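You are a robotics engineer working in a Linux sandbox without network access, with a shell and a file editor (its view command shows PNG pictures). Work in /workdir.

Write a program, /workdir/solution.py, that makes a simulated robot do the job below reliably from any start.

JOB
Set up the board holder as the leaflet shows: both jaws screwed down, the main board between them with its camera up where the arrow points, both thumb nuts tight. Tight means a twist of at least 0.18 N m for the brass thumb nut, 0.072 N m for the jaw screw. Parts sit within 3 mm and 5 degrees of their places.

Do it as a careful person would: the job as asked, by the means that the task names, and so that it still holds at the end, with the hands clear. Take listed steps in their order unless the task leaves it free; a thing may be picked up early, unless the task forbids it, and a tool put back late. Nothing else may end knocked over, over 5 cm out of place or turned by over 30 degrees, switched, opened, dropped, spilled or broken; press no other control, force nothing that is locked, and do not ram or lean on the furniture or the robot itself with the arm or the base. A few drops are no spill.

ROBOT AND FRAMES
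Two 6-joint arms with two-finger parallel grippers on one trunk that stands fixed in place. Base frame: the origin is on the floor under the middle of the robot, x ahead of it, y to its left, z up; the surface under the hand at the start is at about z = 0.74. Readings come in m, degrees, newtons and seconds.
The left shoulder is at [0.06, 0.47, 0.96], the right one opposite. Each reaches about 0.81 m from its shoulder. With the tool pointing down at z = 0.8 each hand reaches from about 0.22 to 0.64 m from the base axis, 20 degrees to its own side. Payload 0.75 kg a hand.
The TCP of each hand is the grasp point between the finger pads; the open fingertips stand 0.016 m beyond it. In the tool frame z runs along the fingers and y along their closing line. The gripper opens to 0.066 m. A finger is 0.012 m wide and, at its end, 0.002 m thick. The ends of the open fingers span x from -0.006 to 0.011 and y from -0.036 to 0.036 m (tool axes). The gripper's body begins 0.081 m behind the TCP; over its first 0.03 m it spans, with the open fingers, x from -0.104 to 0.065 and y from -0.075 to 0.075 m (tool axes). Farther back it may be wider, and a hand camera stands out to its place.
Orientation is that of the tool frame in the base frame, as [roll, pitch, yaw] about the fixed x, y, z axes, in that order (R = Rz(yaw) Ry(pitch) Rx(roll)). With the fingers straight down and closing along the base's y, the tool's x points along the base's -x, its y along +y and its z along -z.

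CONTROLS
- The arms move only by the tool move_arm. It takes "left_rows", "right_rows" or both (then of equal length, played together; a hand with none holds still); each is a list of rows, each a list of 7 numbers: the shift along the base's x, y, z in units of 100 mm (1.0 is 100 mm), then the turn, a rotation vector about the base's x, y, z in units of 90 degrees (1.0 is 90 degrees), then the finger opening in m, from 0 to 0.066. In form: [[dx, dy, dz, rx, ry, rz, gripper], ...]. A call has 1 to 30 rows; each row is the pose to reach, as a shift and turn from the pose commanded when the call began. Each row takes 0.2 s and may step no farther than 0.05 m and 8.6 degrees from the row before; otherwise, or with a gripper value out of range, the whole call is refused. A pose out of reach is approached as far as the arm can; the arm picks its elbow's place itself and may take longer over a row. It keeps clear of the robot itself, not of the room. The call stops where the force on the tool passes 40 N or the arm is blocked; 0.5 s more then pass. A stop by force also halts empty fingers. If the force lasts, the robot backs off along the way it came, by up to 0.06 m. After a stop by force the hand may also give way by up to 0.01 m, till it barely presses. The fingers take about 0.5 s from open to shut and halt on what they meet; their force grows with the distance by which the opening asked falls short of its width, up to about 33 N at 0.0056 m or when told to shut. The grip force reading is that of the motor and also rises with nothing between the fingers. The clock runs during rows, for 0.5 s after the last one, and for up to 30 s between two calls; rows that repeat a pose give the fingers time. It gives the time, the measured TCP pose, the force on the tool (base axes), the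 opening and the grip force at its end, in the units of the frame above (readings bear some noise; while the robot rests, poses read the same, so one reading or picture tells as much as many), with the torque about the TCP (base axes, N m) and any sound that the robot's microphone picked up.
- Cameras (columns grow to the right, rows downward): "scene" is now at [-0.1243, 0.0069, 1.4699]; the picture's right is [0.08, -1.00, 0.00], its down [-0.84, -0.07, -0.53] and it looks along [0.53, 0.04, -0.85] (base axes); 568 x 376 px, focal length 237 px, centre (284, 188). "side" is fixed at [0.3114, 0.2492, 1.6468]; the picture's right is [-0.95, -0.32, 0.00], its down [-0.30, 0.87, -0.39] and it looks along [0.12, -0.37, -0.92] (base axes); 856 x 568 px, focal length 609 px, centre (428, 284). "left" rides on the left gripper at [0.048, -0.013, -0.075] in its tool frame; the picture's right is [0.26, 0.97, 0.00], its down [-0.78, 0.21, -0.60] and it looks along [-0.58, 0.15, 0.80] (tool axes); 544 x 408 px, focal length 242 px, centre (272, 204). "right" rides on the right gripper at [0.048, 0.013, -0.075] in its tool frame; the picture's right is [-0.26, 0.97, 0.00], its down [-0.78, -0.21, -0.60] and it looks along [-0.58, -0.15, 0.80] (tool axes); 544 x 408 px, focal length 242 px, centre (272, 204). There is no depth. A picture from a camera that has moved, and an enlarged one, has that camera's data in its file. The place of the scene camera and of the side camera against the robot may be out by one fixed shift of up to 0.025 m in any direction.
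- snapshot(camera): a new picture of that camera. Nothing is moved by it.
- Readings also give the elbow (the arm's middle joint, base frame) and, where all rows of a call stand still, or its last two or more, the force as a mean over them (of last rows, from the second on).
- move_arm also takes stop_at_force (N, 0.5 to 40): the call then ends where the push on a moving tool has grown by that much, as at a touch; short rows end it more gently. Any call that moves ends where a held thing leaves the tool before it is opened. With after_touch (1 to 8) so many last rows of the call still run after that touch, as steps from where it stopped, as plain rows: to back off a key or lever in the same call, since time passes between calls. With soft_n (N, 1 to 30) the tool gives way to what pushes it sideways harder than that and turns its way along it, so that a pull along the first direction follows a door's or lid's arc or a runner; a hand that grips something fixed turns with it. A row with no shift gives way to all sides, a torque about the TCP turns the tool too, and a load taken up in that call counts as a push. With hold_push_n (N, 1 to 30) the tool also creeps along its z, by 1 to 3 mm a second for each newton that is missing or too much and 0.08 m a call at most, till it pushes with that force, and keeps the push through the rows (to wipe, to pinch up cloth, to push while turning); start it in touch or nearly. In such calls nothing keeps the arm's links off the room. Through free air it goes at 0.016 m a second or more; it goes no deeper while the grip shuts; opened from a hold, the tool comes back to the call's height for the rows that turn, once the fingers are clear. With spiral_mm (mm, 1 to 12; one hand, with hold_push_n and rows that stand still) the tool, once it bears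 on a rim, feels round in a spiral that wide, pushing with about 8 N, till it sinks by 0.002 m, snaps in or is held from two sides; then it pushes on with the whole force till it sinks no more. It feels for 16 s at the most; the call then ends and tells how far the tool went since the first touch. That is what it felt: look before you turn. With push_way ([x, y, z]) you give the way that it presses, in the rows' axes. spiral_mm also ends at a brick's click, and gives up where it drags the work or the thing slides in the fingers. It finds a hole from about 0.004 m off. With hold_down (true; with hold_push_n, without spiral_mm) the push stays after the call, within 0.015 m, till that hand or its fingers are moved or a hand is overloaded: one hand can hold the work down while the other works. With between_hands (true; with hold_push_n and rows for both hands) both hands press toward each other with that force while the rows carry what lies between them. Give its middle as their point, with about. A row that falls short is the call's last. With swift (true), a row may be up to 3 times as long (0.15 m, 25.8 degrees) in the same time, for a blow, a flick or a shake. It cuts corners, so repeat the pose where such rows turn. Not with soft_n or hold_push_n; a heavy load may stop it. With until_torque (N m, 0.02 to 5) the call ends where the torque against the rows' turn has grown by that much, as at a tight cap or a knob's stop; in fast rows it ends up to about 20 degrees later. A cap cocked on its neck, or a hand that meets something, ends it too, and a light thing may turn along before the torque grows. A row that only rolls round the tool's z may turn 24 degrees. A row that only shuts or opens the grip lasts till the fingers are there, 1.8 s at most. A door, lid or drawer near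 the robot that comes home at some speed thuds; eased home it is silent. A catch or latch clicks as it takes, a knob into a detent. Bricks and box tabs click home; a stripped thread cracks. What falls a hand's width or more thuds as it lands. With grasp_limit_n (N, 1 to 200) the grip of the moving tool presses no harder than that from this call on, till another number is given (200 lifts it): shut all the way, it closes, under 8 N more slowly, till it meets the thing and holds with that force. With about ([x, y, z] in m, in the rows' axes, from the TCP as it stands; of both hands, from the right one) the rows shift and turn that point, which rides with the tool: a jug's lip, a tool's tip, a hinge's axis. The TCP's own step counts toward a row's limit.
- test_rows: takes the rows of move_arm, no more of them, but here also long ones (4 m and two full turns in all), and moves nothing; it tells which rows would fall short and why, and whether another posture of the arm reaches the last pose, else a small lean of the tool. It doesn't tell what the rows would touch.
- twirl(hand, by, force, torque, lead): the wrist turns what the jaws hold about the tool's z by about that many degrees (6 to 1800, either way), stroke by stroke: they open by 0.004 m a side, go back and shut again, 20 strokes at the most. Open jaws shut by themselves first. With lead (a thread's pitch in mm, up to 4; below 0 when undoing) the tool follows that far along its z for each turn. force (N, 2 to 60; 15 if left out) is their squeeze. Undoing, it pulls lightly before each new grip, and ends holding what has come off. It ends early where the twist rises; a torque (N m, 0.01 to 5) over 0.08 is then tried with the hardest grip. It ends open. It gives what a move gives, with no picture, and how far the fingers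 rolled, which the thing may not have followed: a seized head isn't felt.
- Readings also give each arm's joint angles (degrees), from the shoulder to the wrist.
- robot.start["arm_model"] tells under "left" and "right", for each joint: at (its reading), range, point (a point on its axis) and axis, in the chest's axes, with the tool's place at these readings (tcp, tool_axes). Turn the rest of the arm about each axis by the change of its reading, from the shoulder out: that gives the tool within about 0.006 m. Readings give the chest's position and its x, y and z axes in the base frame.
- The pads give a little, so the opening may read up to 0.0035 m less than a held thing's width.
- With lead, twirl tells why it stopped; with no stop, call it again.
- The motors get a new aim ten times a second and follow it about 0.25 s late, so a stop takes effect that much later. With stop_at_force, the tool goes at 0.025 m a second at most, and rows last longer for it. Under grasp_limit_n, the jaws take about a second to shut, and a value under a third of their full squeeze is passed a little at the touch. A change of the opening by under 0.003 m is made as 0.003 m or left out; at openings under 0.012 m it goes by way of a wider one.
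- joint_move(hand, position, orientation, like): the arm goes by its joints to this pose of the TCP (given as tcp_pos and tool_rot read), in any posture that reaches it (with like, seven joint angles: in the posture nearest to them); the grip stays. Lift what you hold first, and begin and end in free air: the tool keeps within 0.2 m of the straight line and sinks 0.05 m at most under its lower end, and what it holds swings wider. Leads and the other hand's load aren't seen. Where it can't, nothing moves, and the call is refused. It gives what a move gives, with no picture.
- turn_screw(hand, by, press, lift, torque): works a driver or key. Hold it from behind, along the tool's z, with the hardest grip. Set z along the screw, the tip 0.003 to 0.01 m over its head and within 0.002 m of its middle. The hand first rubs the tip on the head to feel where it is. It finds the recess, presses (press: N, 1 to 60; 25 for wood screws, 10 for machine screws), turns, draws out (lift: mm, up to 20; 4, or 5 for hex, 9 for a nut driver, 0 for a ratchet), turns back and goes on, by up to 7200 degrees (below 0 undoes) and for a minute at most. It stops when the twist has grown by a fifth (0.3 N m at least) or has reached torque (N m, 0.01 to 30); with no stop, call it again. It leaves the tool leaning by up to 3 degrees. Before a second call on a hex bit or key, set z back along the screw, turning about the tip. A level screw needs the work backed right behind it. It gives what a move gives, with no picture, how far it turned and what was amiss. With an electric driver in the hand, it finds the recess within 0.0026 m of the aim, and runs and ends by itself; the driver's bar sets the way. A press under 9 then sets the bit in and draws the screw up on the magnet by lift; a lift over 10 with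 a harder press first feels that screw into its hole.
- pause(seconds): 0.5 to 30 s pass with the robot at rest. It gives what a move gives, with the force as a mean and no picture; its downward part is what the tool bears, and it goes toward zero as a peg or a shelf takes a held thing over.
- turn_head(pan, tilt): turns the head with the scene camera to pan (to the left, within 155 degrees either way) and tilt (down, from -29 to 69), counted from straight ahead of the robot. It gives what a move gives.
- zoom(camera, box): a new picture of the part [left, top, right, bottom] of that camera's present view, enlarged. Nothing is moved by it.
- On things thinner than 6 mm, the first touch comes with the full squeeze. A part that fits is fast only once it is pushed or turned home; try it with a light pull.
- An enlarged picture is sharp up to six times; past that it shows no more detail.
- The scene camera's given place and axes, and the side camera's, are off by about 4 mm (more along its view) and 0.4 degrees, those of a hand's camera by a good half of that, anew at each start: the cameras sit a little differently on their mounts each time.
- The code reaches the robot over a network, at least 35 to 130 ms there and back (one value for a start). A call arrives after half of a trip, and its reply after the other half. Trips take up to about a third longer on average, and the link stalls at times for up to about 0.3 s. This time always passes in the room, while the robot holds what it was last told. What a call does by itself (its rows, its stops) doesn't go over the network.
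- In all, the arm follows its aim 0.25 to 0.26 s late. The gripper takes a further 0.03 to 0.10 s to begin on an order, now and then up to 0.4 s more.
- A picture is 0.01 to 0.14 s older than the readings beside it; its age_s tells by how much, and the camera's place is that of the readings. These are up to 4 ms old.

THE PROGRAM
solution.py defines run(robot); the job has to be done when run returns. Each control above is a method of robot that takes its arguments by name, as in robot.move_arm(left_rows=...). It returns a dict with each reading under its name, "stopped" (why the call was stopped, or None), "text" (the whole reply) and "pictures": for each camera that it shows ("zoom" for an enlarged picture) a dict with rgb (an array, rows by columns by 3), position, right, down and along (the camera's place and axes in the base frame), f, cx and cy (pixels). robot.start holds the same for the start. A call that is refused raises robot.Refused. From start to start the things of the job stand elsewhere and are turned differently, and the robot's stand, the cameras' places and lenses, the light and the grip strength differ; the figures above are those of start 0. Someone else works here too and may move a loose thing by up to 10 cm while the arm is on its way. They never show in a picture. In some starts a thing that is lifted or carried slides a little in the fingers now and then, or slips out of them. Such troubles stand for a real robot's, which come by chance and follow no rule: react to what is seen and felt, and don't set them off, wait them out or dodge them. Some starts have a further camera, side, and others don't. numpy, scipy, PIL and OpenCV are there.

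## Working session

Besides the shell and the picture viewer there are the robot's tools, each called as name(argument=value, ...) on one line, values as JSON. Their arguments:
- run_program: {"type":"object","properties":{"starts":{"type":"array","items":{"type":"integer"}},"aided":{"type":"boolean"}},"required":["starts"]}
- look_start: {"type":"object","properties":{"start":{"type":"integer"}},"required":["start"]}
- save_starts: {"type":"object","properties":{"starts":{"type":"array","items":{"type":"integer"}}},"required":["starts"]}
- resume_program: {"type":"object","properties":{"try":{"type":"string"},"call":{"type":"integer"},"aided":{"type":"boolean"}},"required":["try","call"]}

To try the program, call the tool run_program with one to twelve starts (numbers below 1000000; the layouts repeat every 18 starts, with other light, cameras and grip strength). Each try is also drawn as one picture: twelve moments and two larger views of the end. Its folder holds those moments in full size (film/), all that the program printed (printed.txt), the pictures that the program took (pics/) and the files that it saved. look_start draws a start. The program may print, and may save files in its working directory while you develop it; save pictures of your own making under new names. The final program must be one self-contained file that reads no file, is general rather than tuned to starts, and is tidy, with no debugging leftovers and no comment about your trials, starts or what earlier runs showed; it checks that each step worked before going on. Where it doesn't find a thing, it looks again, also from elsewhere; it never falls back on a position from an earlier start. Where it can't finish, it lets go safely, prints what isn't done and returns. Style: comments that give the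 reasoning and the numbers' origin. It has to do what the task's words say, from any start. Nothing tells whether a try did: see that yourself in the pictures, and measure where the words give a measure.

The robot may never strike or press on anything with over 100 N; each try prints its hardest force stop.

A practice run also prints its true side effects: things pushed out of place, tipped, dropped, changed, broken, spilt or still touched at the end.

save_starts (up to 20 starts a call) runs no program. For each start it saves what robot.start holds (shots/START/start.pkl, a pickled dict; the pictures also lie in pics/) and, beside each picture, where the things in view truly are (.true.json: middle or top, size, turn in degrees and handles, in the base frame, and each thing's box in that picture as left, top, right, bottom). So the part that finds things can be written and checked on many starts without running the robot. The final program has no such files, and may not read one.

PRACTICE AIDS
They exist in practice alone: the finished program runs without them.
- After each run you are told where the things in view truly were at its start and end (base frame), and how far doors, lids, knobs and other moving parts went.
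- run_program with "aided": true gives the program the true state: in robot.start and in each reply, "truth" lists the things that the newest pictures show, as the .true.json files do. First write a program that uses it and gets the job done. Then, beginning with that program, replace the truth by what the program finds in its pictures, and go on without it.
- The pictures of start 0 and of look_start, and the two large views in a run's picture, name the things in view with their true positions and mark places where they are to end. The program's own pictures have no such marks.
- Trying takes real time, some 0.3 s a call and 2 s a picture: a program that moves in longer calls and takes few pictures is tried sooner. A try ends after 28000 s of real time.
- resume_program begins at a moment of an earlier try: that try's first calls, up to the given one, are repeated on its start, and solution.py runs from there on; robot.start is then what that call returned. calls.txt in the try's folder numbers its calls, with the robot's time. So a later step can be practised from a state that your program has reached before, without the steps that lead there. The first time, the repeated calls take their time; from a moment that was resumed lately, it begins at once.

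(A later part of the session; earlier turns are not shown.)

```bash
cd /workdir; ls; ls runs | tail -30; wc -l src/* dev.py solution.py; cat src/a_geom.py
```

```text
__pycache__
dev.py
pics
runs
shots
solution.py
src
start0
tools
xl.py
002_start12
003_start6
004_start6
004_start9
005_start6
006_start3
006_start6
007_start3
008_start3
009_start3
010_start10
010_start28
010_start46
011_start3
012_start3
013_start3
014_start1
015_start1
016_start15
016_start3
017_start1
  128 src/a_geom.py
  228 src/b_edges.py
  127 src/c_parts.py
  185 src/d_arm.py
   73 src/e_bench.py
   89 dev.py
   27 solution.py
  857 total
import functools

import cv2
import numpy as np
from scipy.spatial import ConvexHull
from scipy.spatial.transform import Rotation

# ----------------------------------------------------------------------------------------------
# Geometry. Lengths are in mm throughout, angles in radians unless a name says degrees.
# ----------------------------------------------------------------------------------------------

UP = np.array([0.0, 0.0, 1.0])
rad, deg, norm = np.radians, np.degrees, np.linalg.norm


class Trouble(Exception):
    """A step went wrong."""


def unit(v):
    return np.asarray(v, float) / (norm(v, axis=-1, keepdims=True) + 1e-12)


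def exp(w):
    return cv2.Rodrigues(np.asarray(w, float))[0]


def log(R):
    return Rotation.from_matrix(R).as_rotvec()


def frame(R=np.eye(3), p=(0, 0, 0)):
    T = np.eye(4)
    T[:3, :3], T[:3, 3] = R, p
    return T


def shift(x=0.0, y=0.0, z=0.0):
    return frame(p=(x, y, z))


def flat(x, y, z, yaw):
    return frame(exp(UP * yaw), (x, y, z))


def inv(T):
    return frame(T[:3, :3].T, -T[:3, :3].T @ T[:3, 3])


def carry(T, P):
    return np.asarray(P, float) @ T[:3, :3].T + T[:3, 3]


def yaw_of(T):
    return np.arctan2(T[1, 0], T[0, 0])


def tilt_of(T):
    return np.arccos(np.clip(T[2, 2], -1, 1))


def wrap(a, period=2 * np.pi):
    return (a + period / 2) % period - period / 2


def nudge(T, d):
    """T shifted by d[:3] and turned about its own origin by d[3:], both in the outer axes."""
    return frame(exp(d[3:]) @ T[:3, :3], T[:3, 3] + d[:3])


def gap(A, B):
    """The nudge that takes B to A."""
    return np.r_[A[:3, 3] - B[:3, 3], log(A[:3, :3] @ B[:3, :3].T)]


def about(a, b):
    """Turns a small nudge told about the point a into the same one told about b."""
    M = np.eye(6)
    M[:3, 3:] = np.cross(np.eye(3), b - a).T
    return M


def ring(x, y, z, r, n=12):
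    a = np.arange(n) * 2 * np.pi / n
    return np.c_[x + r * np.cos(a), y + r * np.sin(a), np.full(n, float(z))]


def corners(xs, ys, zs):
    return np.array([[x, y, z] for x in xs for y in ys for z in zs], float)


class Solid:
    """A convex body, for telling what it hides and how near something comes to it."""

    def __init__(self, points):
        self.points = np.asarray(points, float)
        self.planes = np.unique(ConvexHull(self.points).equations.round(5), axis=0)
        self.middle = self.points.mean(0)
        self.radius = norm(self.points - self.middle, axis=1).max()

    def cloud(self):
        """Points along its edges, 5 mm apart at most."""
        pairs = {tuple(sorted(face[[i, i - 1]])) for face in ConvexHull(self.points).simplices for i in range(3)}
        return np.vstack([np.linspace(*self.points[[a, b]], int(norm(self.points[a] - self.points[b]) / 5) + 2)
                          for a, b in pairs])

    def hides(self, eye, P, grow):
        a = self.planes[:, :3] @ eye + self.planes[:, 3] - grow
        b = P @ self.planes[:, :3].T + self.planes[:, 3] - grow
        t = a / np.where(np.abs(a - b) < 1e-9, 1e-9, a - b)
        enter = np.where((a > 0) & (b <= 0), t, 0).max(1)
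        leave = np.where((a <= 0) & (b > 0), t, 1).min(1)
        return (enter < leave) & ~((a > 0) & (b > 0)).any(1)

    def distance(self, P):
        return (P @ self.planes[:, :3].T + self.planes[:, 3]).max(-1)


def clearance(solids, A, others, B, enough=15.0):
    """The least distance between two sets of solids at the poses A and B, up to enough."""
    M, least = inv(B) @ A, enough
    for a in solids:
        middle = carry(M, a.middle)
        for b in others:
            if norm(middle - b.middle) - b.radius - a.radius < least and b.distance(middle) - a.radius < least:
                least = min(least, b.distance(carry(M, a.cloud)).min(), a.distance(carry(inv(M), b.cloud)).min())
    return least
```

```bash
cd /workdir; cat src/b_edges.py src/c_parts.py
```

```text
# ----------------------------------------------------------------------------------------------
# Pictures, and fitting the edges of a known shape to them
# ----------------------------------------------------------------------------------------------

ANY, DARK, LIGHT, BLUE, GREEN, WARM, BARE = range(7)   # what an edge has on its inner side


def tints(rgb):
    """How strongly each kind shows; ratios, so that shade and brightness hardly count."""
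    r, g, b = rgb[..., 0], rgb[..., 1], rgb[..., 2]
    total = r + g + b + 20
    light, blue, green = 0.5 * np.log(total), (b - r) / total, (2 * g - r - b) / total
    return np.stack([0 * total, -light, light, blue, green, -blue, -green], -1)


class View:
    """A picture with its camera. Points are given in the camera's axes (right, down, along)."""

    def __init__(self, picture):
        self.rgb = cv2.GaussianBlur(picture["rgb"].astype(np.float32), (0, 0), 0.7)
        self.f, self.c = picture["f"], np.array([picture["cx"], picture["cy"]], float)
        axes = np.array([picture[k] for k in ("right", "down", "along")]).T
        self.told = frame(Rotation.from_matrix(axes).as_matrix(), np.array(picture["position"]) * 1000)
        self.size = np.array(self.rgb.shape[1::-1])
        self.blockers = []   # (solid, its pose in the camera, margin): what is known to be in the way
        self.arm = None

    @property
    def camera(self):
        return self.arm.pose @ self.arm.eye if self.arm else self.told

    def pixel(self, P):
        return self.c + self.f * P[..., :2] / np.maximum(P[..., 2:], 1.0)

    def ray(self, uv):
        xy = (np.asarray(uv, float) - self.c) / self.f
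        return np.concatenate([xy, np.ones_like(xy[..., :1])], -1)

    def colour(self, uv):
        uv = (uv - 0.5).astype(np.float32)
        return cv2.remap(self.rgb, uv[..., 0], uv[..., 1], cv2.INTER_LINEAR, borderMode=cv2.BORDER_REPLICATE)

    def shows(self, P, others=()):
        uv = self.pixel(P)
        ok = (P[:, 2] > 10) & (uv > 4).all(1) & (uv < self.size - 4).all(1)
        for solid, pose, margin in [*self.blockers, *others]:
            back = inv(pose)
            ok[ok] = ~solid.hides(back[:3, 3], carry(back, P[ok]), margin)
        return ok


class Shape:
    """Edge samples of a part. Each has a place, a tangent, a way out of the part and a kind, and
    counts where its first face looks toward the eye and (for an outline) its second looks away."""

    def __init__(self, spacing=2.0, rough=0.25):
        self.spacing, self.rough = spacing, rough   # between samples; how far edges may stray
        self.rows, self.posts, self.solids, self.table = [], [], [], None

    def add(self, P, tangent, out, kind, front=UP, back=(0, 0, 0)):
        parts = [np.broadcast_to(np.asarray(v, float), P.shape) for v in (P, tangent, out, front, back)]
        self.rows.append(np.c_[np.hstack(parts), np.full(len(P), kind)])
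        self.table = None

    def line(self, a, b, out, kind, front=UP, back=(0, 0, 0), n=None):
        a, b = np.asarray(a, float), np.asarray(b, float)
        n = n or max(2, round(norm(b - a) / self.spacing))
        self.add(a + np.outer((np.arange(n) + 1) / (n + 1), b - a), unit(b - a), out, kind, front, back)

    def patch(self, xy, z, kind):
        """A flat mark, its corners given anticlockwise."""
        P = np.c_[np.asarray(xy, float), np.full(len(xy), float(z))]
        for a, b in zip(P, np.roll(P, -1, 0)):
            self.line(a, b, np.cross(unit(b - a), UP), kind)

    def circle(self, x, y, z, r, kind, n=16, front=UP):
        out = ring(0, 0, 0, 1, n)
        self.add(out * r + (x, y, z), np.cross(UP, out), out, kind, front)

    def rim(self, z, r, face, kind, crease=None, n=24):
        """Where a round part's side meets its top (face 1) or its underside (face -1)."""
        out, end = ring(0, 0, 0, 1, n), UP * face
        P, along = out * r + UP * z, np.cross(UP, out)
        self.add(P, along, out + end, kind, end, out)
        self.add(P, along, out + end, kind, out, end)
        if crease is not None:
            self.add(P, along, out, crease, unit(out - 0.15 * end))

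    def box(self, xs, ys, zs, kind, crease=ANY, inset=0.0, foot=True):
        """An upright box: its outline, and with crease the top's edges over the sides in view."""
        self.solids.append(Solid(corners(xs, ys, zs)))
        xy = np.array([[xs[0], ys[0], 0], [xs[1], ys[0], 0], [xs[1], ys[1], 0], [xs[0], ys[1], 0]], float)
        low, high = UP * zs[0], UP * zs[1]
        for a, b in zip(xy, np.roll(xy, -1, 0)):
            along = unit(b - a)
            out, p, q = np.cross(along, UP), a + along * inset, b - along * inset
            self.line(p + high, q + high, out, kind, UP, out)
            if foot:
                self.line(p + low, q + low, out - UP, kind, out)
            if crease is not None:
                self.line(p + high, q + high, out, crease, unit(out - 0.15 * UP))
            if zs[1] - zs[0] > 8 and not inset:
                self.line(b + low, b + high, out + along, kind, out, along)
                self.line(b + low, b + high, out + along, kind, along, out)

    def post(self, x, y, r, z0, z1, kind, n=5, solid=True):
        """An upright cylinder, whose flanks depend on where it is seen from."""
        self.posts.append((x, y, r, np.linspace(z0, z1, n + 2)[1:-1], kind))
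        if solid:
            self.solids.append(Solid(np.r_[ring(x, y, z0, r), ring(x, y, z1, r)]))

    def samples(self, eye):
        if self.table is None:
            self.table = np.vstack(self.rows) if self.rows else np.zeros((0, 16))
        S = self.table
        look = unit(eye - S[:, :3])
        S = S[((S[:, 9:12] * look).sum(1) > 0.02) & ((S[:, 12:15] * look).sum(1) <= 0)]
        rows = [S[:, [0, 1, 2, 3, 4, 5, 6, 7, 8, 15]]]
        for x, y, r, zs, kind in self.posts:
            to = (eye - (x, y, 0)) * (1, 1, 0)
            c = r / max(norm(to), 1e-6)
            for side in (-1, 1) if c < 0.5 else ():
                out = unit(to) * c + side * np.cross(UP, unit(to)) * np.sqrt(1 - c * c)
                rows.append([[x + r * out[0], y + r * out[1], z, *UP, *out, kind] for z in zs])
        S = np.vstack(rows)
        for solid in self.solids:
            S = S[~solid.hides(eye, S[:, :3], -0.35)]
        return S


def find_edges(view, shape, pose, reach, others=()):
    """For each sample in view, the three best edges within reach pixels across it."""
    S = shape.samples(inv(pose)[:3, 3])
    S = S[view.shows(carry(pose, S[:, :3]), others)]
    if len(S) < 6:
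        return None
    uv = view.pixel(carry(pose, S[:, :3]))
    along = unit(view.pixel(carry(pose, S[:, :3] + 0.1 * S[:, 3:6])) - uv)
    across = np.c_[along[:, 1], -along[:, 0]]
    outward = view.pixel(carry(pose, S[:, :3] + 0.1 * S[:, 6:9])) - uv
    across *= np.where((across * outward).sum(1) < 0, -1, 1)[:, None]
    s = np.arange(-reach - 3, reach + 3.01, 0.5)
    line = uv[:, None] + s[:, None] * across[:, None]
    colours = sum(view.colour(line + k * along[:, None]) for k in (-1, 0, 1)) / 3
    step = norm(colours[:, 8:-4] - colours[:, 4:-8], axis=2)
    kind = S[:, 9].astype(int)
    tint = tints(colours)[np.arange(len(S)), :, kind]
    fall = tint[:, 1:-11] - tint[:, 11:-1]
    fitting = np.where(kind[:, None] == ANY, 1.0, np.clip(fall / 0.12, 0, 1))
    left, mid, right = step[:, :-2], step[:, 1:-1], step[:, 2:]
    score = np.where((mid > left) & (mid >= right) & (mid > 7), np.sqrt(mid) * fitting[:, 1:-1], 0)
    place = s[7:-7] + 0.25 * (left - right) / np.minimum(left - 2 * mid + right, -1e-6)
    best = np.argsort(-score, 1)[:, :3]
    score, place = np.take_along_axis(score, best, 1), np.take_along_axis(place, best, 1)
    place[(score < 0.45 * score[:, :1]) | (score < 1.5)] = 1e3
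    return S, across, (across * uv).sum(1)[:, None] + place


def misfit(view, pose, found):
    """How far each sample lies from its nearest edge, and how a nudge of the pose changes that."""
    S, across, edges = found
    P = carry(pose, S[:, :3])
    off = edges - (across * view.pixel(P)).sum(1)[:, None]
    off = off[np.arange(len(S)), np.abs(off).argmin(1)]
    G = view.f / P[:, 2:] * np.c_[across, -(across * P[:, :2]).sum(1) / P[:, 2]]
    return off, np.c_[G, np.cross(P - pose[:3, 3], G)]


class Fit:
    """A part's pose in a camera, the information of that pose, and the share of edges that agree."""

    def __init__(self, pose, info=np.zeros((6, 6)), share=0.0, count=0):
        self.pose, self.info, self.share, self.count = pose, info, share, count


def fit(view, shape, pose, reaches=(10, 5, 3, 2), prior=None, others=()):
    """Pulls the shape onto the picture's edges. The prior is a pose and its information."""
    mean, firm = prior or (pose, spread(30, 0.5))
    grain = max(1.0, shape.rough * view.f / norm(pose[:3, 3]))   # in pixels
    for reach in np.maximum(reaches, 2 * grain).round():
        found = find_edges(view, shape, pose, reach, others)
        if found is None:
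            return Fit(pose)
        for width in np.maximum(1.5 * grain, reach * np.array([1.3, 1.0, 0.8, 0.6])):
            off, J = misfit(view, pose, found)
            # Neighbouring samples err together, so each counts for less than its own scatter says.
            weight = np.clip(1 - (off / width) ** 2, 0, 1) ** 2 / max(0.8 * grain, width / 6) ** 2
            info = J.T @ (J * weight[:, None])
            pose = nudge(pose, np.linalg.solve(info + firm, J.T @ (weight * off) + firm @ gap(mean, pose)))
    agree = np.abs(misfit(view, pose, found)[0]) < grain
    return Fit(pose, info, agree.mean(), int(agree.sum()))


def spread(mm, turn, R=np.eye(3)):
    """The information of a pose that is uncertain by so much along and about the axes of R."""
    B = np.kron(np.eye(2), R)
    return B @ np.diag(1 / np.r_[np.broadcast_to(mm, 3), np.broadcast_to(turn, 3)] ** 2) @ B.T


def seek(view, shape, pose, span, prior=None, others=(), tries=3):
    """Fits a shape that may lie up to span pixels from where it is expected."""
    small = cv2.GaussianBlur(tints(view.rgb).astype(np.float32), (0, 0), 2.5)
    gy, gx = np.gradient(small, axis=(0, 1))
    steps = np.arange(-span, span + 1, 3.0)
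    moves = np.stack(np.meshgrid(steps, steps), -1).reshape(-1, 2)
    guesses = []
    for roll in rad([-4, 0, 4]):
        turned = nudge(pose, np.r_[0, 0, 0, unit(pose[:3, 3]) * roll])
        found = find_edges(view, shape, turned, 2, others)
        if found is None:
            continue
        S, across = found[0][::2], found[1][::2]
        uv = view.pixel(carry(turned, S[:, :3]))
        at = np.clip((uv + moves[:, None]).astype(int), 0, view.size - 1)
        kind = S[:, 9].astype(int)
        pick = (at[..., 1], at[..., 0], np.where(kind == ANY, LIGHT, kind))
        fall = -(gx[pick] * across[:, 0] + gy[pick] * across[:, 1])
        score = np.clip(np.where(kind == ANY, 0.5 * np.abs(fall), fall), -0.005, 0.025).sum(1)
        for _ in range(tries):
            k, middle = score.argmax(), uv.mean(0)
            swing = np.cross(unit(view.ray(middle)), unit(view.ray(middle + moves[k])))
            guesses.append((score[k], frame(exp(swing)) @ turned))
            score[norm(moves - moves[k], axis=1) < 9] = -1e9
    guesses.sort(key=lambda g: -g[0])
    fits = [fit(view, shape, g, (12, 8, 5, 3, 2), prior, others) for _, g in guesses[:tries + 2]]
    return max(fits, key=lambda f: f.count, default=Fit(pose))
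# ----------------------------------------------------------------------------------------------
# The parts and the gripper, measured in close-ups. Each part stands on its own z = 0.
# ----------------------------------------------------------------------------------------------

TABLE = 740.0                  # height of the bench, from the task
PLATE, JAW_HIGH = 13.8, 12.0   # top of the holder's plate; thickness of a jaw
STUD_X, STUD_TOP, HOLE_X = 60.0, 41.0, 88.0
JAW_X = 69.0                   # a seated jaw's middle; its holes lie 9 inward and 19 outward of that
DECK = PLATE + JAW_HIGH        # what the board, the nuts and the screws' heads come to lie on
NUT_R, NUT_HIGH = 14.0, 13.0
SHANK, HEAD, SHANK_R, HEAD_R = 18.0, 4.0, 2.5, 4.5
BLOCK_HIGH, BLOCK_X = 14.0, 18.0
TIP = np.array([2.5, 0.0, 16.0])   # midway between the fingertips, in the tool frame


def holder_shape():
    """The bolted base, with x along its arrow."""
    s = Shape()
    s.solids.append(Solid(corners((-104, 104), (-45, 45), (0, PLATE))))
    for k in (1, -1):
        side, end = np.array([0, k, 0]), np.array([k, 0, 0])
        # The plate's far edge counts only from over 33 degrees up; lower, the rail hides it.
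        for y, z, *edge in ((44.9, PLATE, side, DARK, unit(UP + 0.65 * side), side),
                            (44.9, 0, side - UP, DARK, side), (36.65, 17.8, side, LIGHT),
                            (32.4, 17.8, -side, LIGHT, UP, -side)):
            s.line((-97, k * y, z), (97, k * y, z), *edge, n=50)
        for y0, y1 in ((-45, -14), (14, 45)):
            s.line((k * 103.9, y0, PLATE), (k * 103.9, y1, PLATE), end, DARK, UP, end)
            s.line((k * 103.9, y0, 0), (k * 103.9, y1, 0), end - UP, DARK, end)
        s.solids.append(Solid(corners((-100, 100), (k * 32, k * 36.6), (PLATE, 17.8))))
        s.circle(k * HOLE_X, 0, PLATE, 2.72, DARK)
        s.post(k * STUD_X, 0, 3, PLATE + 2, STUD_TOP - 2, LIGHT, 8)
        s.circle(k * STUD_X, 0, STUD_TOP, 2, ANY, 10)
        s.box(sorted((k * 103, k * 126)), (-12, 12), (0, 3), DARK, crease=None, foot=False, inset=2)
        s.circle(k * 116, 0, 6.4, 4.55, LIGHT)
    s.patch([(-13.6, -4.6), (0, -4.6), (0, -11), (13.85, 0), (0, 11), (0, 4.6), (-13.6, 4.6)], 14.1, WARM)
    s.patch([(82, -44.5), (98.7, -40.9), (82, -37.3)], 14.1, WARM)
    return s


def jaw_shape():
    """A jaw, with x from its brackets toward its screw hole."""
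    s = Shape(1.5)
    s.box((-29, 29), (-30, 30), (0, JAW_HIGH), BLUE)
    s.circle(STUD_X - JAW_X, 0, JAW_HIGH, 3.5, DARK, 20)
    s.circle(HOLE_X - JAW_X, 0, JAW_HIGH, 2.9, DARK, 20)
    for k in (1, -1):
        s.solids.append(Solid(corners((-26, -14), (k * 15, k * 27), (JAW_HIGH, JAW_HIGH + 4))))
    return s


def board_shape():
    """The main board, with x toward its camera: the sheet, two shields, camera, chip and socket."""
    s = Shape(1.5)
    s.box((-50, 50), (-22, 22), (0, 1), GREEN, crease=None, inset=3)
    for xs, ys, top, kind in (((-30, -8), (-16, 16), 2.4, BARE), ((-4, 14), (-1, 17), 2.4, BARE),
                              ((22, 38), (-8, 8), 4.2, DARK), ((-3, 9), (-17, -6), 1.8, DARK),
                              ((-41, -35), (-12, 12), 1.5, DARK)):
        s.box(xs, ys, (1, top), kind, crease=None, foot=kind == DARK)
    return s


def nut_shape():
    s = Shape(rough=0.5)
    # The knurl's ribs reach the full radius; the rims average 0.35 less.
    s.rim(NUT_HIGH, NUT_R - 0.35, 1, WARM, ANY, 56)
    s.rim(0, NUT_R - 0.35, -1, WARM, None, 56)
    s.post(0, 0, NUT_R - 0.1, 0, NUT_HIGH, WARM, 6)
    s.circle(0, 0, NUT_HIGH, 3.28, DARK, 24)
    return s


def screw_shape():
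    """A screw, standing on its tip. Bright steel mirrors its surroundings, so any edge counts."""
    s = Shape()
    s.post(0, 0, SHANK_R, 0.5, SHANK, ANY, 16)
    s.post(0, 0, HEAD_R, SHANK, SHANK + HEAD - 1, ANY, 4)
    s.rim(SHANK, HEAD_R, -1, ANY, None, 20)
    s.rim(SHANK + HEAD - 0.5, HEAD_R - 0.3, 1, ANY, None, 20)
    s.rim(0.3, SHANK_R - 0.2, -1, ANY, None, 12)
    return s


def block_shape():
    s = Shape(1.5)
    s.box((-35, 35), (-14, 14), (0, BLOCK_HIGH), LIGHT, foot=False)
    return s


def finger_corners(k, opening, z):
    """Section of a finger at z, down to 26 behind its tip. The pads toe in by 5.8 degrees."""
    t = (TIP[2] - z) / 26
    xs, ys = (-2.5 - 9.45 * t, 7.5 + 4.65 * t), opening / 2 + np.array([-0.2 + 2.65 * t, 1.5 + 12.55 * t])
    return np.array([[xs[i], k * ys[j], z] for i, j in ((0, 0), (1, 0), (1, 1), (0, 1))])


def fingers_shape(opening):
    s = Shape()
    for k in (1, -1):
        tip, root = finger_corners(k, opening, TIP[2]), finger_corners(k, opening, -10)
        faces = unit(np.cross(np.roll(tip, -1, 0) - tip, root - tip))
        faces *= np.sign(((tip - np.r_[tip, root].mean(0)) * faces).sum(1))[:, None]
        for i in range(4):
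            a, b = faces[i], faces[i - 1]
            s.line(tip[i], root[i], a + b, DARK, a, b, n=24)
            s.line(tip[i], root[i], a + b, DARK, b, a, n=24)
            s.line(tip[i], tip[(i + 1) % 4], UP + a, DARK, a, UP, n=3 if i % 2 else 10)
        s.solids.append(Solid(np.r_[tip, root]))
    return s


@functools.lru_cache(None)
def gripper(opening):
    """Fingers with their roots, rail, motor and the two camera housings, in the tool frame."""
    solids = []
    for k in (1, -1):
        ys = k * (opening / 2 + np.array([4.5, 25]))
        solids.append(Solid(np.r_[finger_corners(k, opening, TIP[2]), finger_corners(k, opening, -28)]))
        solids.append(Solid(np.r_[finger_corners(k, opening, -26), corners((-28, 27), ys, (-36, -50)),
                                  corners((-20, 20), ys, (-72,))]))
    return solids + [Solid(corners(*box)) for box in (
        ((-24, 24), (-75, 75), (-98, -72)), ((-32, 32), (-30, 30), (-200, -98)),
        ((45, 65), (-24, 24), (-90, -68)), ((-104, -50), (-24, 24), (-125, -81)))]


HOLDER, JAW, BOARD, NUT, SCREW, BLOCK = (make() for make in (
    holder_shape, jaw_shape, board_shape, nut_shape, screw_shape, block_shape))
```

```bash
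cd /workdir; cat src/d_arm.py src/e_bench.py
```

```text
# ----------------------------------------------------------------------------------------------
# An arm: where its hand truly is, and how to get it somewhere in spite of the joints' friction
# ----------------------------------------------------------------------------------------------

JOINTS = [0, 1, 3, 4, 5, 6]   # of the seven readings, the third belongs to no joint
OPEN = 66.0
WRIST = np.array([0.0, 0.0, -200.0])   # where the wrist's axes meet, in the tool frame


def posture(heading, lean):
    """Tool axes for fingers that lean from straight down toward the heading and close across it."""
    return exp(UP * heading) @ exp([0, -lean, 0]) @ np.diag([-1.0, 1.0, -1.0])


def between(A, B, mm=30.0, degrees=7.0):
    """Poses along the straight way from A to B, without A."""
    d = gap(B, A)
    n = int(np.ceil(max(norm(d[:3]) / mm, deg(norm(d[3:])) / degrees, 1e-6)))
    return [nudge(A, d * (k + 1) / n) for k in range(n)]


class Arm:
    """The readings come from the motors and miss the true hand by some mm and degrees. A Kalman
    filter learns that from each picture of the holder. Its state: six joint offsets, the shoulder's
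    mounting, the hand's mounting, and a remainder that holds only near the present posture."""

    PRIOR = np.r_[rad([2.0] * 6), 10, 10, 3, rad([0.7, 0.7, 1.5]), [2.0] * 3, rad([0.4] * 3),
                  0.5, 0.5, 0.8, rad([0.15] * 3)]

    def __init__(self, bench, side):
        self.bench, self.side, self.sign, start = bench, side, 1 if side == "left" else -1, bench.robot.start
        model, chest = start["arm_model"][side], np.array(start["chest position"])
        self.zero = rad(np.array(model["at"])[JOINTS])
        self.limits = rad(np.array(model["range"])[JOINTS])
        self.points = (np.array(model["point"])[JOINTS] + chest) * 1000
        self.axes = unit(np.array(model["axis"])[JOINTS])
        self.end = frame(Rotation.from_matrix(np.array(model["tool_axes"]).T).as_matrix(),
                         (np.array(model["tcp"]) + chest) * 1000)
        self.shoulder = self.points[1]
        self.x, self.P = np.zeros(24), np.diag(self.PRIOR ** 2)
        self.grip, self.held, self.q = OPEN, None, None
        self.read(start)
        self.goal, self.lag = self.q, np.zeros(6)   # the angles last asked for; the aim's lead on them
        self.lens = View(start["pictures"][side])
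        self.eye = self.told_eye = inv(self.told) @ self.lens.told   # the camera in the tool frame

    def chain(self, q):
        T, axes, points = np.eye(4), [], []
        for axis, point, angle in zip(self.axes, self.points, q - self.zero):
            axes.append(T[:3, :3] @ axis)
            points.append(T[:3, :3] @ point + T[:3, 3])
            R = exp(axis * angle)
            T = T @ frame(R, point - R @ point)
        T = T @ self.end
        return T, np.c_[np.cross(axes, T[:3, 3] - points), axes].T

    def truly(self, q):
        T, J = self.chain(q + self.x[:6])
        mount = nudge(shift(*self.shoulder), self.x[6:12]) @ shift(*-self.shoulder)
        return nudge(mount @ T @ nudge(np.eye(4), self.x[12:18]), self.x[18:]), J

    @staticmethod
    def solve(forward, T, q):
        for _ in range(25):
            F, J = forward(q)
            miss = gap(T, F)
            if norm(miss[:3]) < 0.02 and norm(miss[3:]) < 1e-4:
                return q, True
            step = np.linalg.solve(J, miss)
            q = q + step * min(1, 0.4 / np.abs(step).max())
        return q, False

    def joints(self, T, near=None):
        """The joint angles that truly put the hand at T, or None."""
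        q, ok = self.solve(self.truly, T, self.q if near is None else near)
        return q if ok and (q > self.limits[:, 0] + 0.03).all() and (q < self.limits[:, 1] - 0.03).all() else None

    def read(self, reply):
        side = self.side
        self.width, self.squeeze = reply[side + "_gripper_width"] * 1000, reply[side + "_grasp_force"]
        self.torque = np.array(reply[side + "_wrist_torque"])
        self.take(frame(Rotation.from_euler("xyz", reply[side + "_tool_rot"], degrees=True).as_matrix(),
                        np.array(reply[side + "_tcp_pos"]) * 1000),
                  rad(np.array(reply[side + "_joint angles"])[JOINTS]))

    def take(self, told, angles):
        # The pose is read more finely than the angles are, so the angles are taken from it.
        q, _ = self.solve(self.chain, told, angles)
        if self.q is not None:
            keep = np.exp(-deg(norm(q - self.q)) / 40)
            self.x[18:] *= keep
            self.P[18:] *= keep
            self.P[:, 18:] *= keep
            self.P[18:, 18:] += np.diag(self.PRIOR[18:] ** 2) * (1 - keep ** 2)
        self.told, self.q = told, q
        self.update()

    def update(self):
        self.pose = self.truly(self.q)[0]
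        if self.held:
            self.held.pose = self.pose @ self.hold

    def sensitivity(self, point):
        """How the state moves and turns the hand, told about a point."""
        T, J = self.truly(self.q)
        H = np.hstack([J, about(self.shoulder, T[:3, 3]), np.kron(np.eye(2), T[:3, :3]), np.eye(6)])
        return about(T[:3, 3], point) @ H

    def learn(self, seen, place):
        """Takes in the fit of a thing whose place is known."""
        x0 = self.x.copy()
        for _ in range(2):
            camera = self.truly(self.q)[0] @ self.eye
            turn = np.kron(np.eye(2), camera[:3, :3])
            noise = turn @ np.linalg.inv(seen.info + spread(30, 0.5)) @ turn.T
            H = self.sensitivity(place[:3, 3])
            gain = self.P @ H.T @ np.linalg.inv(H @ self.P @ H.T + noise)
            self.x = x0 + gain @ (gap(place, camera @ seen.pose) + H @ (self.x - x0))
        self.P = self.P - gain @ H @ self.P
        self.update()

    def play(self, q):
        """Friction holds a joint still while its aim moves within this half width, as measured by
        small steps to and fro. The shoulder's grows with the load, that is with the reach."""
        reach = norm((carry(self.chain(q)[0], WRIST) - self.shoulder)[:2])
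        return rad([0.17, 0.00195 * reach, 0.4, 0.05, 0.15, 0.13])

    def send(self, aims, grips, **options):
        start, rows = self.chain(self.goal + self.lag)[0], []
        for aim, grip in zip(aims, np.broadcast_to(self.grip if grips is None else grips, len(aims))):
            d = gap(self.chain(aim)[0], start)
            rows.append([*(d[:3] / 100), *(d[3:] / (np.pi / 2)), grip / 1000])
        self.grip = grip
        return self.bench.call("move_arm", **{self.side + "_rows": np.array(rows).tolist()}, **options)

    def drive(self, angles, grips=None, pressing=False, **options):
        """One call through these joint angles. A joint that turns back has its aim taken across its
        play. In free air the move starts from where the arm is; when pressing, from where it was
        last sent, since what it falls short by is then the push."""
        if not pressing:
            self.goal = self.q
        q, lag, aims = self.goal, self.lag, []
        for to in angles:
            moves = ((to - q) * lag > 0) | (np.abs(to - q) > rad([0.03, 0.08, 0.1, 0.1, 0.1, 0.1]))
            q, lag = np.where(moves, to, q), np.where(moves, np.sign(to - q) * self.play(to), lag)
            aims.append(q + lag)
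        reply = self.send(aims, grips, **options)
        self.goal, self.lag = (self.q, 0 * lag) if reply["stopped"] else (q, lag)
        return reply

    def pinch(self, grip, **options):
        """Only the fingers move; such a row lasts till they are there."""
        return self.send([self.goal + self.lag], grip, **options)

    def ease(self):
        """Takes the push away, so that the hand doesn't spring when it lets go."""
        self.send([self.q], None)
        self.goal, self.lag = self.q, 0 * self.lag

    def follow(self, poses, grips=None, pressing=False, **options):
        angles, q = [], self.q
        for T in poses:
            q = self.joints(T, q)
            if q is None:
                raise Trouble("a pose is out of the %s arm's reach" % self.side)
            angles.append(q)
        for k in range(0, len(angles), 30):
            part = grips if np.ndim(grips) == 0 else grips[k:k + 30]
            reply = self.drive(angles[k:k + 30], part, pressing or k > 0, **options)
            if reply["stopped"]:
                break
        return reply

    def go(self, *stations, grip=None, pressing=False, **options):
        poses = [self.truly(self.goal)[0] if pressing else self.pose]
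        for T in stations:
            poses += between(poses[-1], T)
        return self.follow(poses[1:], grip, pressing, **options)

    def creep(self, T, point):
        """A short step that brings this point of the tool to where T has it. Turns of under half a
        degree are left out, as they only stir the joints."""
        if norm(gap(T, self.pose)[3:]) < rad(0.5):
            T = shift(*(carry(T, point) - carry(self.pose, point))) @ self.pose
        self.go(T)
# ----------------------------------------------------------------------------------------------
# The bench: what lies where, and looking at it with a hand's camera
# ----------------------------------------------------------------------------------------------


class Thing:
    def __init__(self, name, shape, pose):
        self.name, self.shape, self.pose = name, shape, pose


class Bench:
    def __init__(self, robot):
        self.robot, self.things, self.holder = robot, [], None
        self.arms = [Arm(self, side) for side in ("left", "right")]

    def call(self, control, **arguments):
        reply = getattr(self.robot, control)(**arguments)
        for arm in self.arms if "left_tcp_pos" in reply else ():
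            arm.read(reply)
        return reply

    def picture(self, arm, point=None, size=0.0):
        """What the hand's camera sees; enlarged, as far as so many mm round the point stay in."""
        P = None if point is None else carry(inv(arm.pose @ arm.eye), point)
        scale = 1 if P is None else np.clip(arm.lens.size[1] / arm.lens.f * P[2] / size, 1, 6)
        if scale < 1.15:
            view = View(self.call("snapshot", camera=arm.side)["pictures"][arm.side])
        else:
            half = arm.lens.size / scale / 2
            middle = np.clip(arm.lens.pixel(P), half, arm.lens.size - half)
            box = np.r_[middle - half, middle + half].round().astype(int).tolist()
            view = View(self.call("zoom", camera=arm.side, box=box)["pictures"]["zoom"])
        arm.take(view.told @ inv(arm.told_eye), arm.q)   # it may have crept since its last move
        view.arm = arm
        view.blockers = [(solid, inv(arm.eye), 0.8) for solid in gripper(round(arm.width))[:4]]
        return view

    def hiders(self, view, but):
        back = inv(view.camera)
        return [(solid, back @ thing.pose, 1.2) for thing in self.things if thing is not but
                for solid in thing.shape.solids]

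    def register(self, view, span=0):
        """Fits the holder in a hand's picture and teaches the arm by it. Tells whether it fitted."""
        arm, place = view.arm, self.holder.pose
        guess, hiders = inv(view.camera) @ place, self.hiders(view, self.holder)
        H = np.kron(np.eye(2), view.camera[:3, :3].T) @ arm.sensitivity(place[:3, 3])
        prior = guess, np.linalg.inv(4 * H @ arm.P @ H.T)
        if span:
            seen = seek(view, HOLDER, guess, span, prior, hiders)
        else:
            seen = fit(view, HOLDER, guess, reaches(view, 3.0), prior, hiders)
        good = seen.share > 0.7 and seen.count > 50
        if good:
            arm.learn(seen, place)
        return good

    def match(self, view, thing, mm, turn, span=0):
        """Fits a thing that lies within about so many mm and radians of where it is thought."""
        guess, hiders = inv(view.camera) @ thing.pose, self.hiders(view, thing)
        prior = guess, spread(mm, turn, view.camera[:3, :3].T)
        if span:
            seen = seek(view, thing.shape, guess, span, prior, hiders)
        else:
            seen = fit(view, thing.shape, guess, reaches(view, np.max(mm) * 1.5), prior, hiders)
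        seen.place = view.camera @ seen.pose
        return seen


def reaches(view, mm):
    """Shrinking searches that begin with so many mm at the fingertips' distance of about 110."""
    first = max(4.0, mm * view.f / 110)
    return np.geomspace(first, 2, int(np.log2(first)) + 2).round()
```

```bash
cd /workdir; cat dev.py solution.py
```

```text
"""loads the source parts for offline work"""
import glob,pickle,sys,os,time,json
for _f in sorted(glob.glob('/workdir/src/[a-y]_*.py')): exec(compile(open(_f).read(),_f,'exec'))
from PIL import Image
np.set_printoptions(precision=2,suppress=True,linewidth=200)
def draw(view,items,sc=1,crop=None,text=''):
    im=cv2.resize(np.clip(view.rgb,0,255).astype(np.uint8),None,fx=sc,fy=sc,interpolation=cv2.INTER_CUBIC)
    for it in items:
        shape,pose=it[:2];others=it[2] if len(it)>2 else ()
        gr=max(1,shape.rough*view.f/norm(pose[:3,3]));fd=find_edges(view,shape,pose,round(2*gr),others)
        if fd is None: continue
        off=misfit(view,pose,fd)[0]
        for u,o in zip(view.pixel(carry(pose,fd[0][:,:3])),off):
            cv2.circle(im,tuple(((u*sc-.5)*16).astype(int)),14,(0,255,0) if abs(o)<gr else (255,0,0),-1,cv2.LINE_AA,4)
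    if crop is not None: im=im[int(crop[1]*sc):int(crop[3]*sc),int(crop[0]*sc):int(crop[2]*sc)].copy()
    cv2.putText(im,text,(4,14),0,.5,(255,0,255),1)
    return im
def sheet(ims,cols,out='/tmp/a.png'):
    h=max(i.shape[0] for i in ims);w=max(i.shape[1] for i in ims)
    M=np.zeros((h*((len(ims)+cols-1)//cols),w*cols,3),np.uint8)
    for k,i in enumerate(ims): M[k//cols*h:k//cols*h+i.shape[0],k%cols*w:k%cols*w+i.shape[1]]=i
    Image.fromarray(M).save(out)
def loadpic(path):
    p=json.load(open(path[:-4]+'.json'));p={k:np.array(v) if isinstance(v,list) else v for k,v in p.items()}
    p['rgb']=np.array(Image.open(path).convert('RGB'));return p
def rectify(view,pose,xs,ys,z,res):
    X,Y=np.meshgrid(np.arange(xs[0],xs[1],1/res),np.arange(ys[1],ys[0],-1/res))
    return np.clip(view.colour(view.pixel(carry(pose,np.stack([X,Y,X*0+z],-1)))),0,255).astype(np.uint8)
LAY={0:(486,-28),1:(387,-78),2:(387,-78),9:(387,-78),3:(536,25),5:(536,25),17:(536,25),4:(537,-127),6:(436,22),7:(536,-78),14:(536,-78),8:(437,-78),10:(437,-28),11:(586,-78),15:(586,-78),12:(486,-77),13:(536,-28),16:(486,73)}
def P6(T): return np.r_[T[:3,3],deg(yaw_of(T)),deg(tilt_of(T))].round(1)
def G6(A,B): return (gap(A,B)*[1,1,1,57.3,57.3,57.3]).round(2)
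_n=[0]
def shot(b,view,things,tag=''):
    _n[0]+=1
    im=draw(view,[(t.shape,inv(view.camera)@t.pose,b.hiders(view,t)) for t in things],text='%d %s'%(_n[0],tag))
    Image.fromarray(im).save('d%03d.jpg'%_n[0],quality=88)
def truth_bench(robot,lay):
    b=Bench(robot);b.holder=Thing('holder',HOLDER,flat(*LAY[lay],TABLE,-np.pi/2));b.things.append(b.holder);seen=set()
    for f in sorted(glob.glob('/workdir/shots/%d/pics/*.true.json'%lay)):
        for t in json.load(open(f))['things']:
            c=np.array(t['centre'])*1000
            if tuple(c) in seen: continue
            seen.add(tuple(c))
            for key,sh,z in(('holder jaw',JAW,TABLE),('thumb nut',NUT,TABLE),('main board',BOARD,c[2]-2),('jaw screw',SCREW,744)):
                if key in t['name']: b.things.append(Thing(key.split()[-1],sh,flat(c[0],c[1],z,rad(t['yaw']))))
    b.things.append(Thing('block',BLOCK,b.holder.pose@shift(-215,-66,0)))
    return b
def fit_eye(b,arm):
    v=b.picture(arm,carry(arm.pose,TIP),110);v.blockers=[];T=inv(arm.eye)
    f=fit(v,fingers_shape(arm.width),T,(24,12,6,3,2),(T,spread(2.5,rad(.3))));print('eye',f.share,G6(inv(f.pose),arm.eye));arm.eye=inv(f.pose)
def aim_at(arm,point,heading,lean,dist=190):
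    R=posture(heading,lean);return frame(R,point-R@(arm.eye[:3,3]+dist*unit([-0.42,arm.sign*0.08,0.9])))
def calib(b,arm):
    p=b.holder.pose[:3,3]+(0,0,14);hd=np.arctan2(*(p-arm.shoulder)[1::-1])
    for k,(dh,ln) in enumerate(((0,20),(35,30),(-35,30))):
        T=aim_at(arm,p,hd+rad(dh),rad(ln),220)
        while arm.joints(T) is None: ln+=4;T=aim_at(arm,p,hd+rad(dh),rad(ln),220)
        arm.go(T)
        if k==0: fit_eye(b,arm)
        v=b.picture(arm);old=arm.pose;print('reg',b.register(v,60 if k==0 else 15),G6(arm.pose,old))
def park(arm): arm.go(nudge(arm.pose,np.r_[0,0,max(0,880-arm.pose[2,3]),0,0,0]),frame(posture(0,0),(300,arm.sign*400,980)))
def tip_at(p,heading,lean):
    R=posture(heading,lean);return frame(R,np.asarray(p)-R@TIP)
def up(T,z): return shift(z=z)@T

def txt(r): return [l for l in r['text'].split('\n') if not l.startswith(('left','right','clock','chest','head'))]
def tru(b,arm,name): return [[round(c*1000) for c in t['centre']]+[t['yaw'],t['tilt']] for t in b.call('snapshot',camera=arm.side).get('truth',[]) if name in t['name']]
def xpick(b,arm,thing,G,opening,ref=None,size=90):
    ref=ref or thing;rel=inv(ref.pose)@thing.pose;T=lambda z:up(thing.pose@G,z)
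    arm.go(up(arm.pose,max(0,850-arm.pose[2,3])),T(90),T(40),grip=opening)
    v=b.picture(arm,ref.pose[:3,3],size);s=b.match(v,ref,(8,8,1),(.004,.004,.05),30);print(ref.name,s.share,G6(s.place,ref.pose));ref.pose=s.place;thing.pose=ref.pose@rel;shot(b,v,[ref,thing],'hover')
    arm.go(T(14));v=b.picture(arm,ref.pose[:3,3],size);s=b.match(v,ref,(1.5,1.5,1),(.004,.004,.01));print(ref.name,s.share,G6(s.place,ref.pose));ref.pose=s.place;thing.pose=ref.pose@rel
    for z in(7,3,0): arm.creep(T(z),TIP)
    print('at',G6(arm.pose,T(0)));hold=inv(arm.pose)@thing.pose
    arm.pinch(0);print('grip',arm.width,arm.squeeze);hold[1,3]=(inv(G))[1,3];arm.held,arm.hold=thing,hold
    arm.go(up(arm.pose,10));arm.go(up(arm.pose,40))
    v=b.picture(arm,thing.pose[:3,3],size*.7 if ref is thing else 40);s=b.match(v,thing,(1,1,1),(.03,.03,.01));print('held',s.share,G6(s.place,thing.pose));arm.hold=inv(arm.pose)@s.place;arm.update();shot(b,v,[thing],'held')
def xinsert(b,arm,goal,point,depth,push=3):
    t=arm.held;T=lambda z:up(goal,z)@inv(arm.hold);pt=carry(arm.hold,point);where=lambda:carry(inv(goal),carry(t.pose,point))-point
    arm.go(T(40),T(14))
    for attempt in range(6):
        v=b.picture(arm);old=arm.pose;print('reg',b.register(v),G6(arm.pose,old))
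        if attempt==0: shot(b,v,[b.holder,t],'over')
        for z in(7,4,2,1.5,1.5,1.5):
            arm.creep(T(z),pt);w=where()
            if z<3 and (norm(w[:2])<.5 or w[2]<.7): break
        arm.go(shift(0,0,-w[2]-depth-push)@shift(*(-w[:2]*0))@arm.pose);w2=where();print('try',w,w2)
        if w2[2]<-depth/2: return
        arm.go(T(12),pressing=True)
exec(open('/workdir/dev.py').read())
def run(robot):
    b=truth_bench(robot,1);L,R=b.arms;park(R);calib(b,L);H=b.holder.pose
    jaw=max([t for t in b.things if t.name=='jaw'],key=lambda t:t.pose[1,3])
    xpick(b,L,jaw,tip_at((0,0,6),rad(180),0),66,size=110)
    goal=H@flat(-JAW_X,0,STUD_TOP,np.pi)
    xinsert(b,L,goal,np.array([-9,0,0.]),4)
    for z in(-14,-22,-27,-29): L.go(up(goal,z)@inv(L.hold),pressing=z==-29);print(z,P6(inv(H)@jaw.pose))
    L.ease();L.pinch(66);L.held=None;L.go(up(L.pose,30))
    v=b.picture(L);b.register(v);s=b.match(v,jaw,1,.02);jaw.pose=s.place;print('jaw',s.share,P6(inv(H)@jaw.pose),tru(b,L,'jaw'));shot(b,v,[b.holder,jaw],'seated')
    screw=min([t for t in b.things if t.name=='screw'],key=lambda t:t.pose[1,3]);block=b.things[-1]
    screw.pose=block.pose@shift(18,0,4)
    xpick(b,L,screw,tip_at((0,0,SHANK-0.5),rad(45),0),22,block,100)
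    goal=frame(screw.pose[:3,:3],carry(jaw.pose,(19,0,12)));goal=flat(*goal[:3,3],yaw_of(goal))
    xinsert(b,L,goal,np.zeros(3),4)
    for z in(-10,-14,-18):
        L.go(up(goal,z)@inv(L.hold),pressing=z<-10);v=b.picture(L);b.register(v);print(z,P6(inv(H)@screw.pose),tru(b,L,'screw'))
    shot(b,v,[b.holder,jaw,screw],'in')
    c=carry(H,(-HOLE_X,0,0));z=carry(L.pose,TIP)[2];L.held=None
    at=lambda h,z:tip_at((c[0],c[1],z),rad(h),0)
    h0=-45
    for i in range(14):
        r=L.follow([at(h,z-2) for h in np.linspace(h0,-135,int((h0+135)/8)+2)[1:]],pressing=True);tq=L.torque.copy();err=G6(L.pose,at(-135,z))
        print(i,txt(r),tq,err,L.width,tru(b,L,'screw'))
        L.ease();L.pinch(16);h0=45;z=max(z-.5,TABLE+DECK+.5)
        L.follow([at(h,z+2) for h in np.linspace(-135,h0,24)[1:]]);L.creep(at(h0,z),TIP);L.pinch(0)
        if i%4==0:v=b.picture(L,c+(0,0,28),60);shot(b,v,[],'turn')
```

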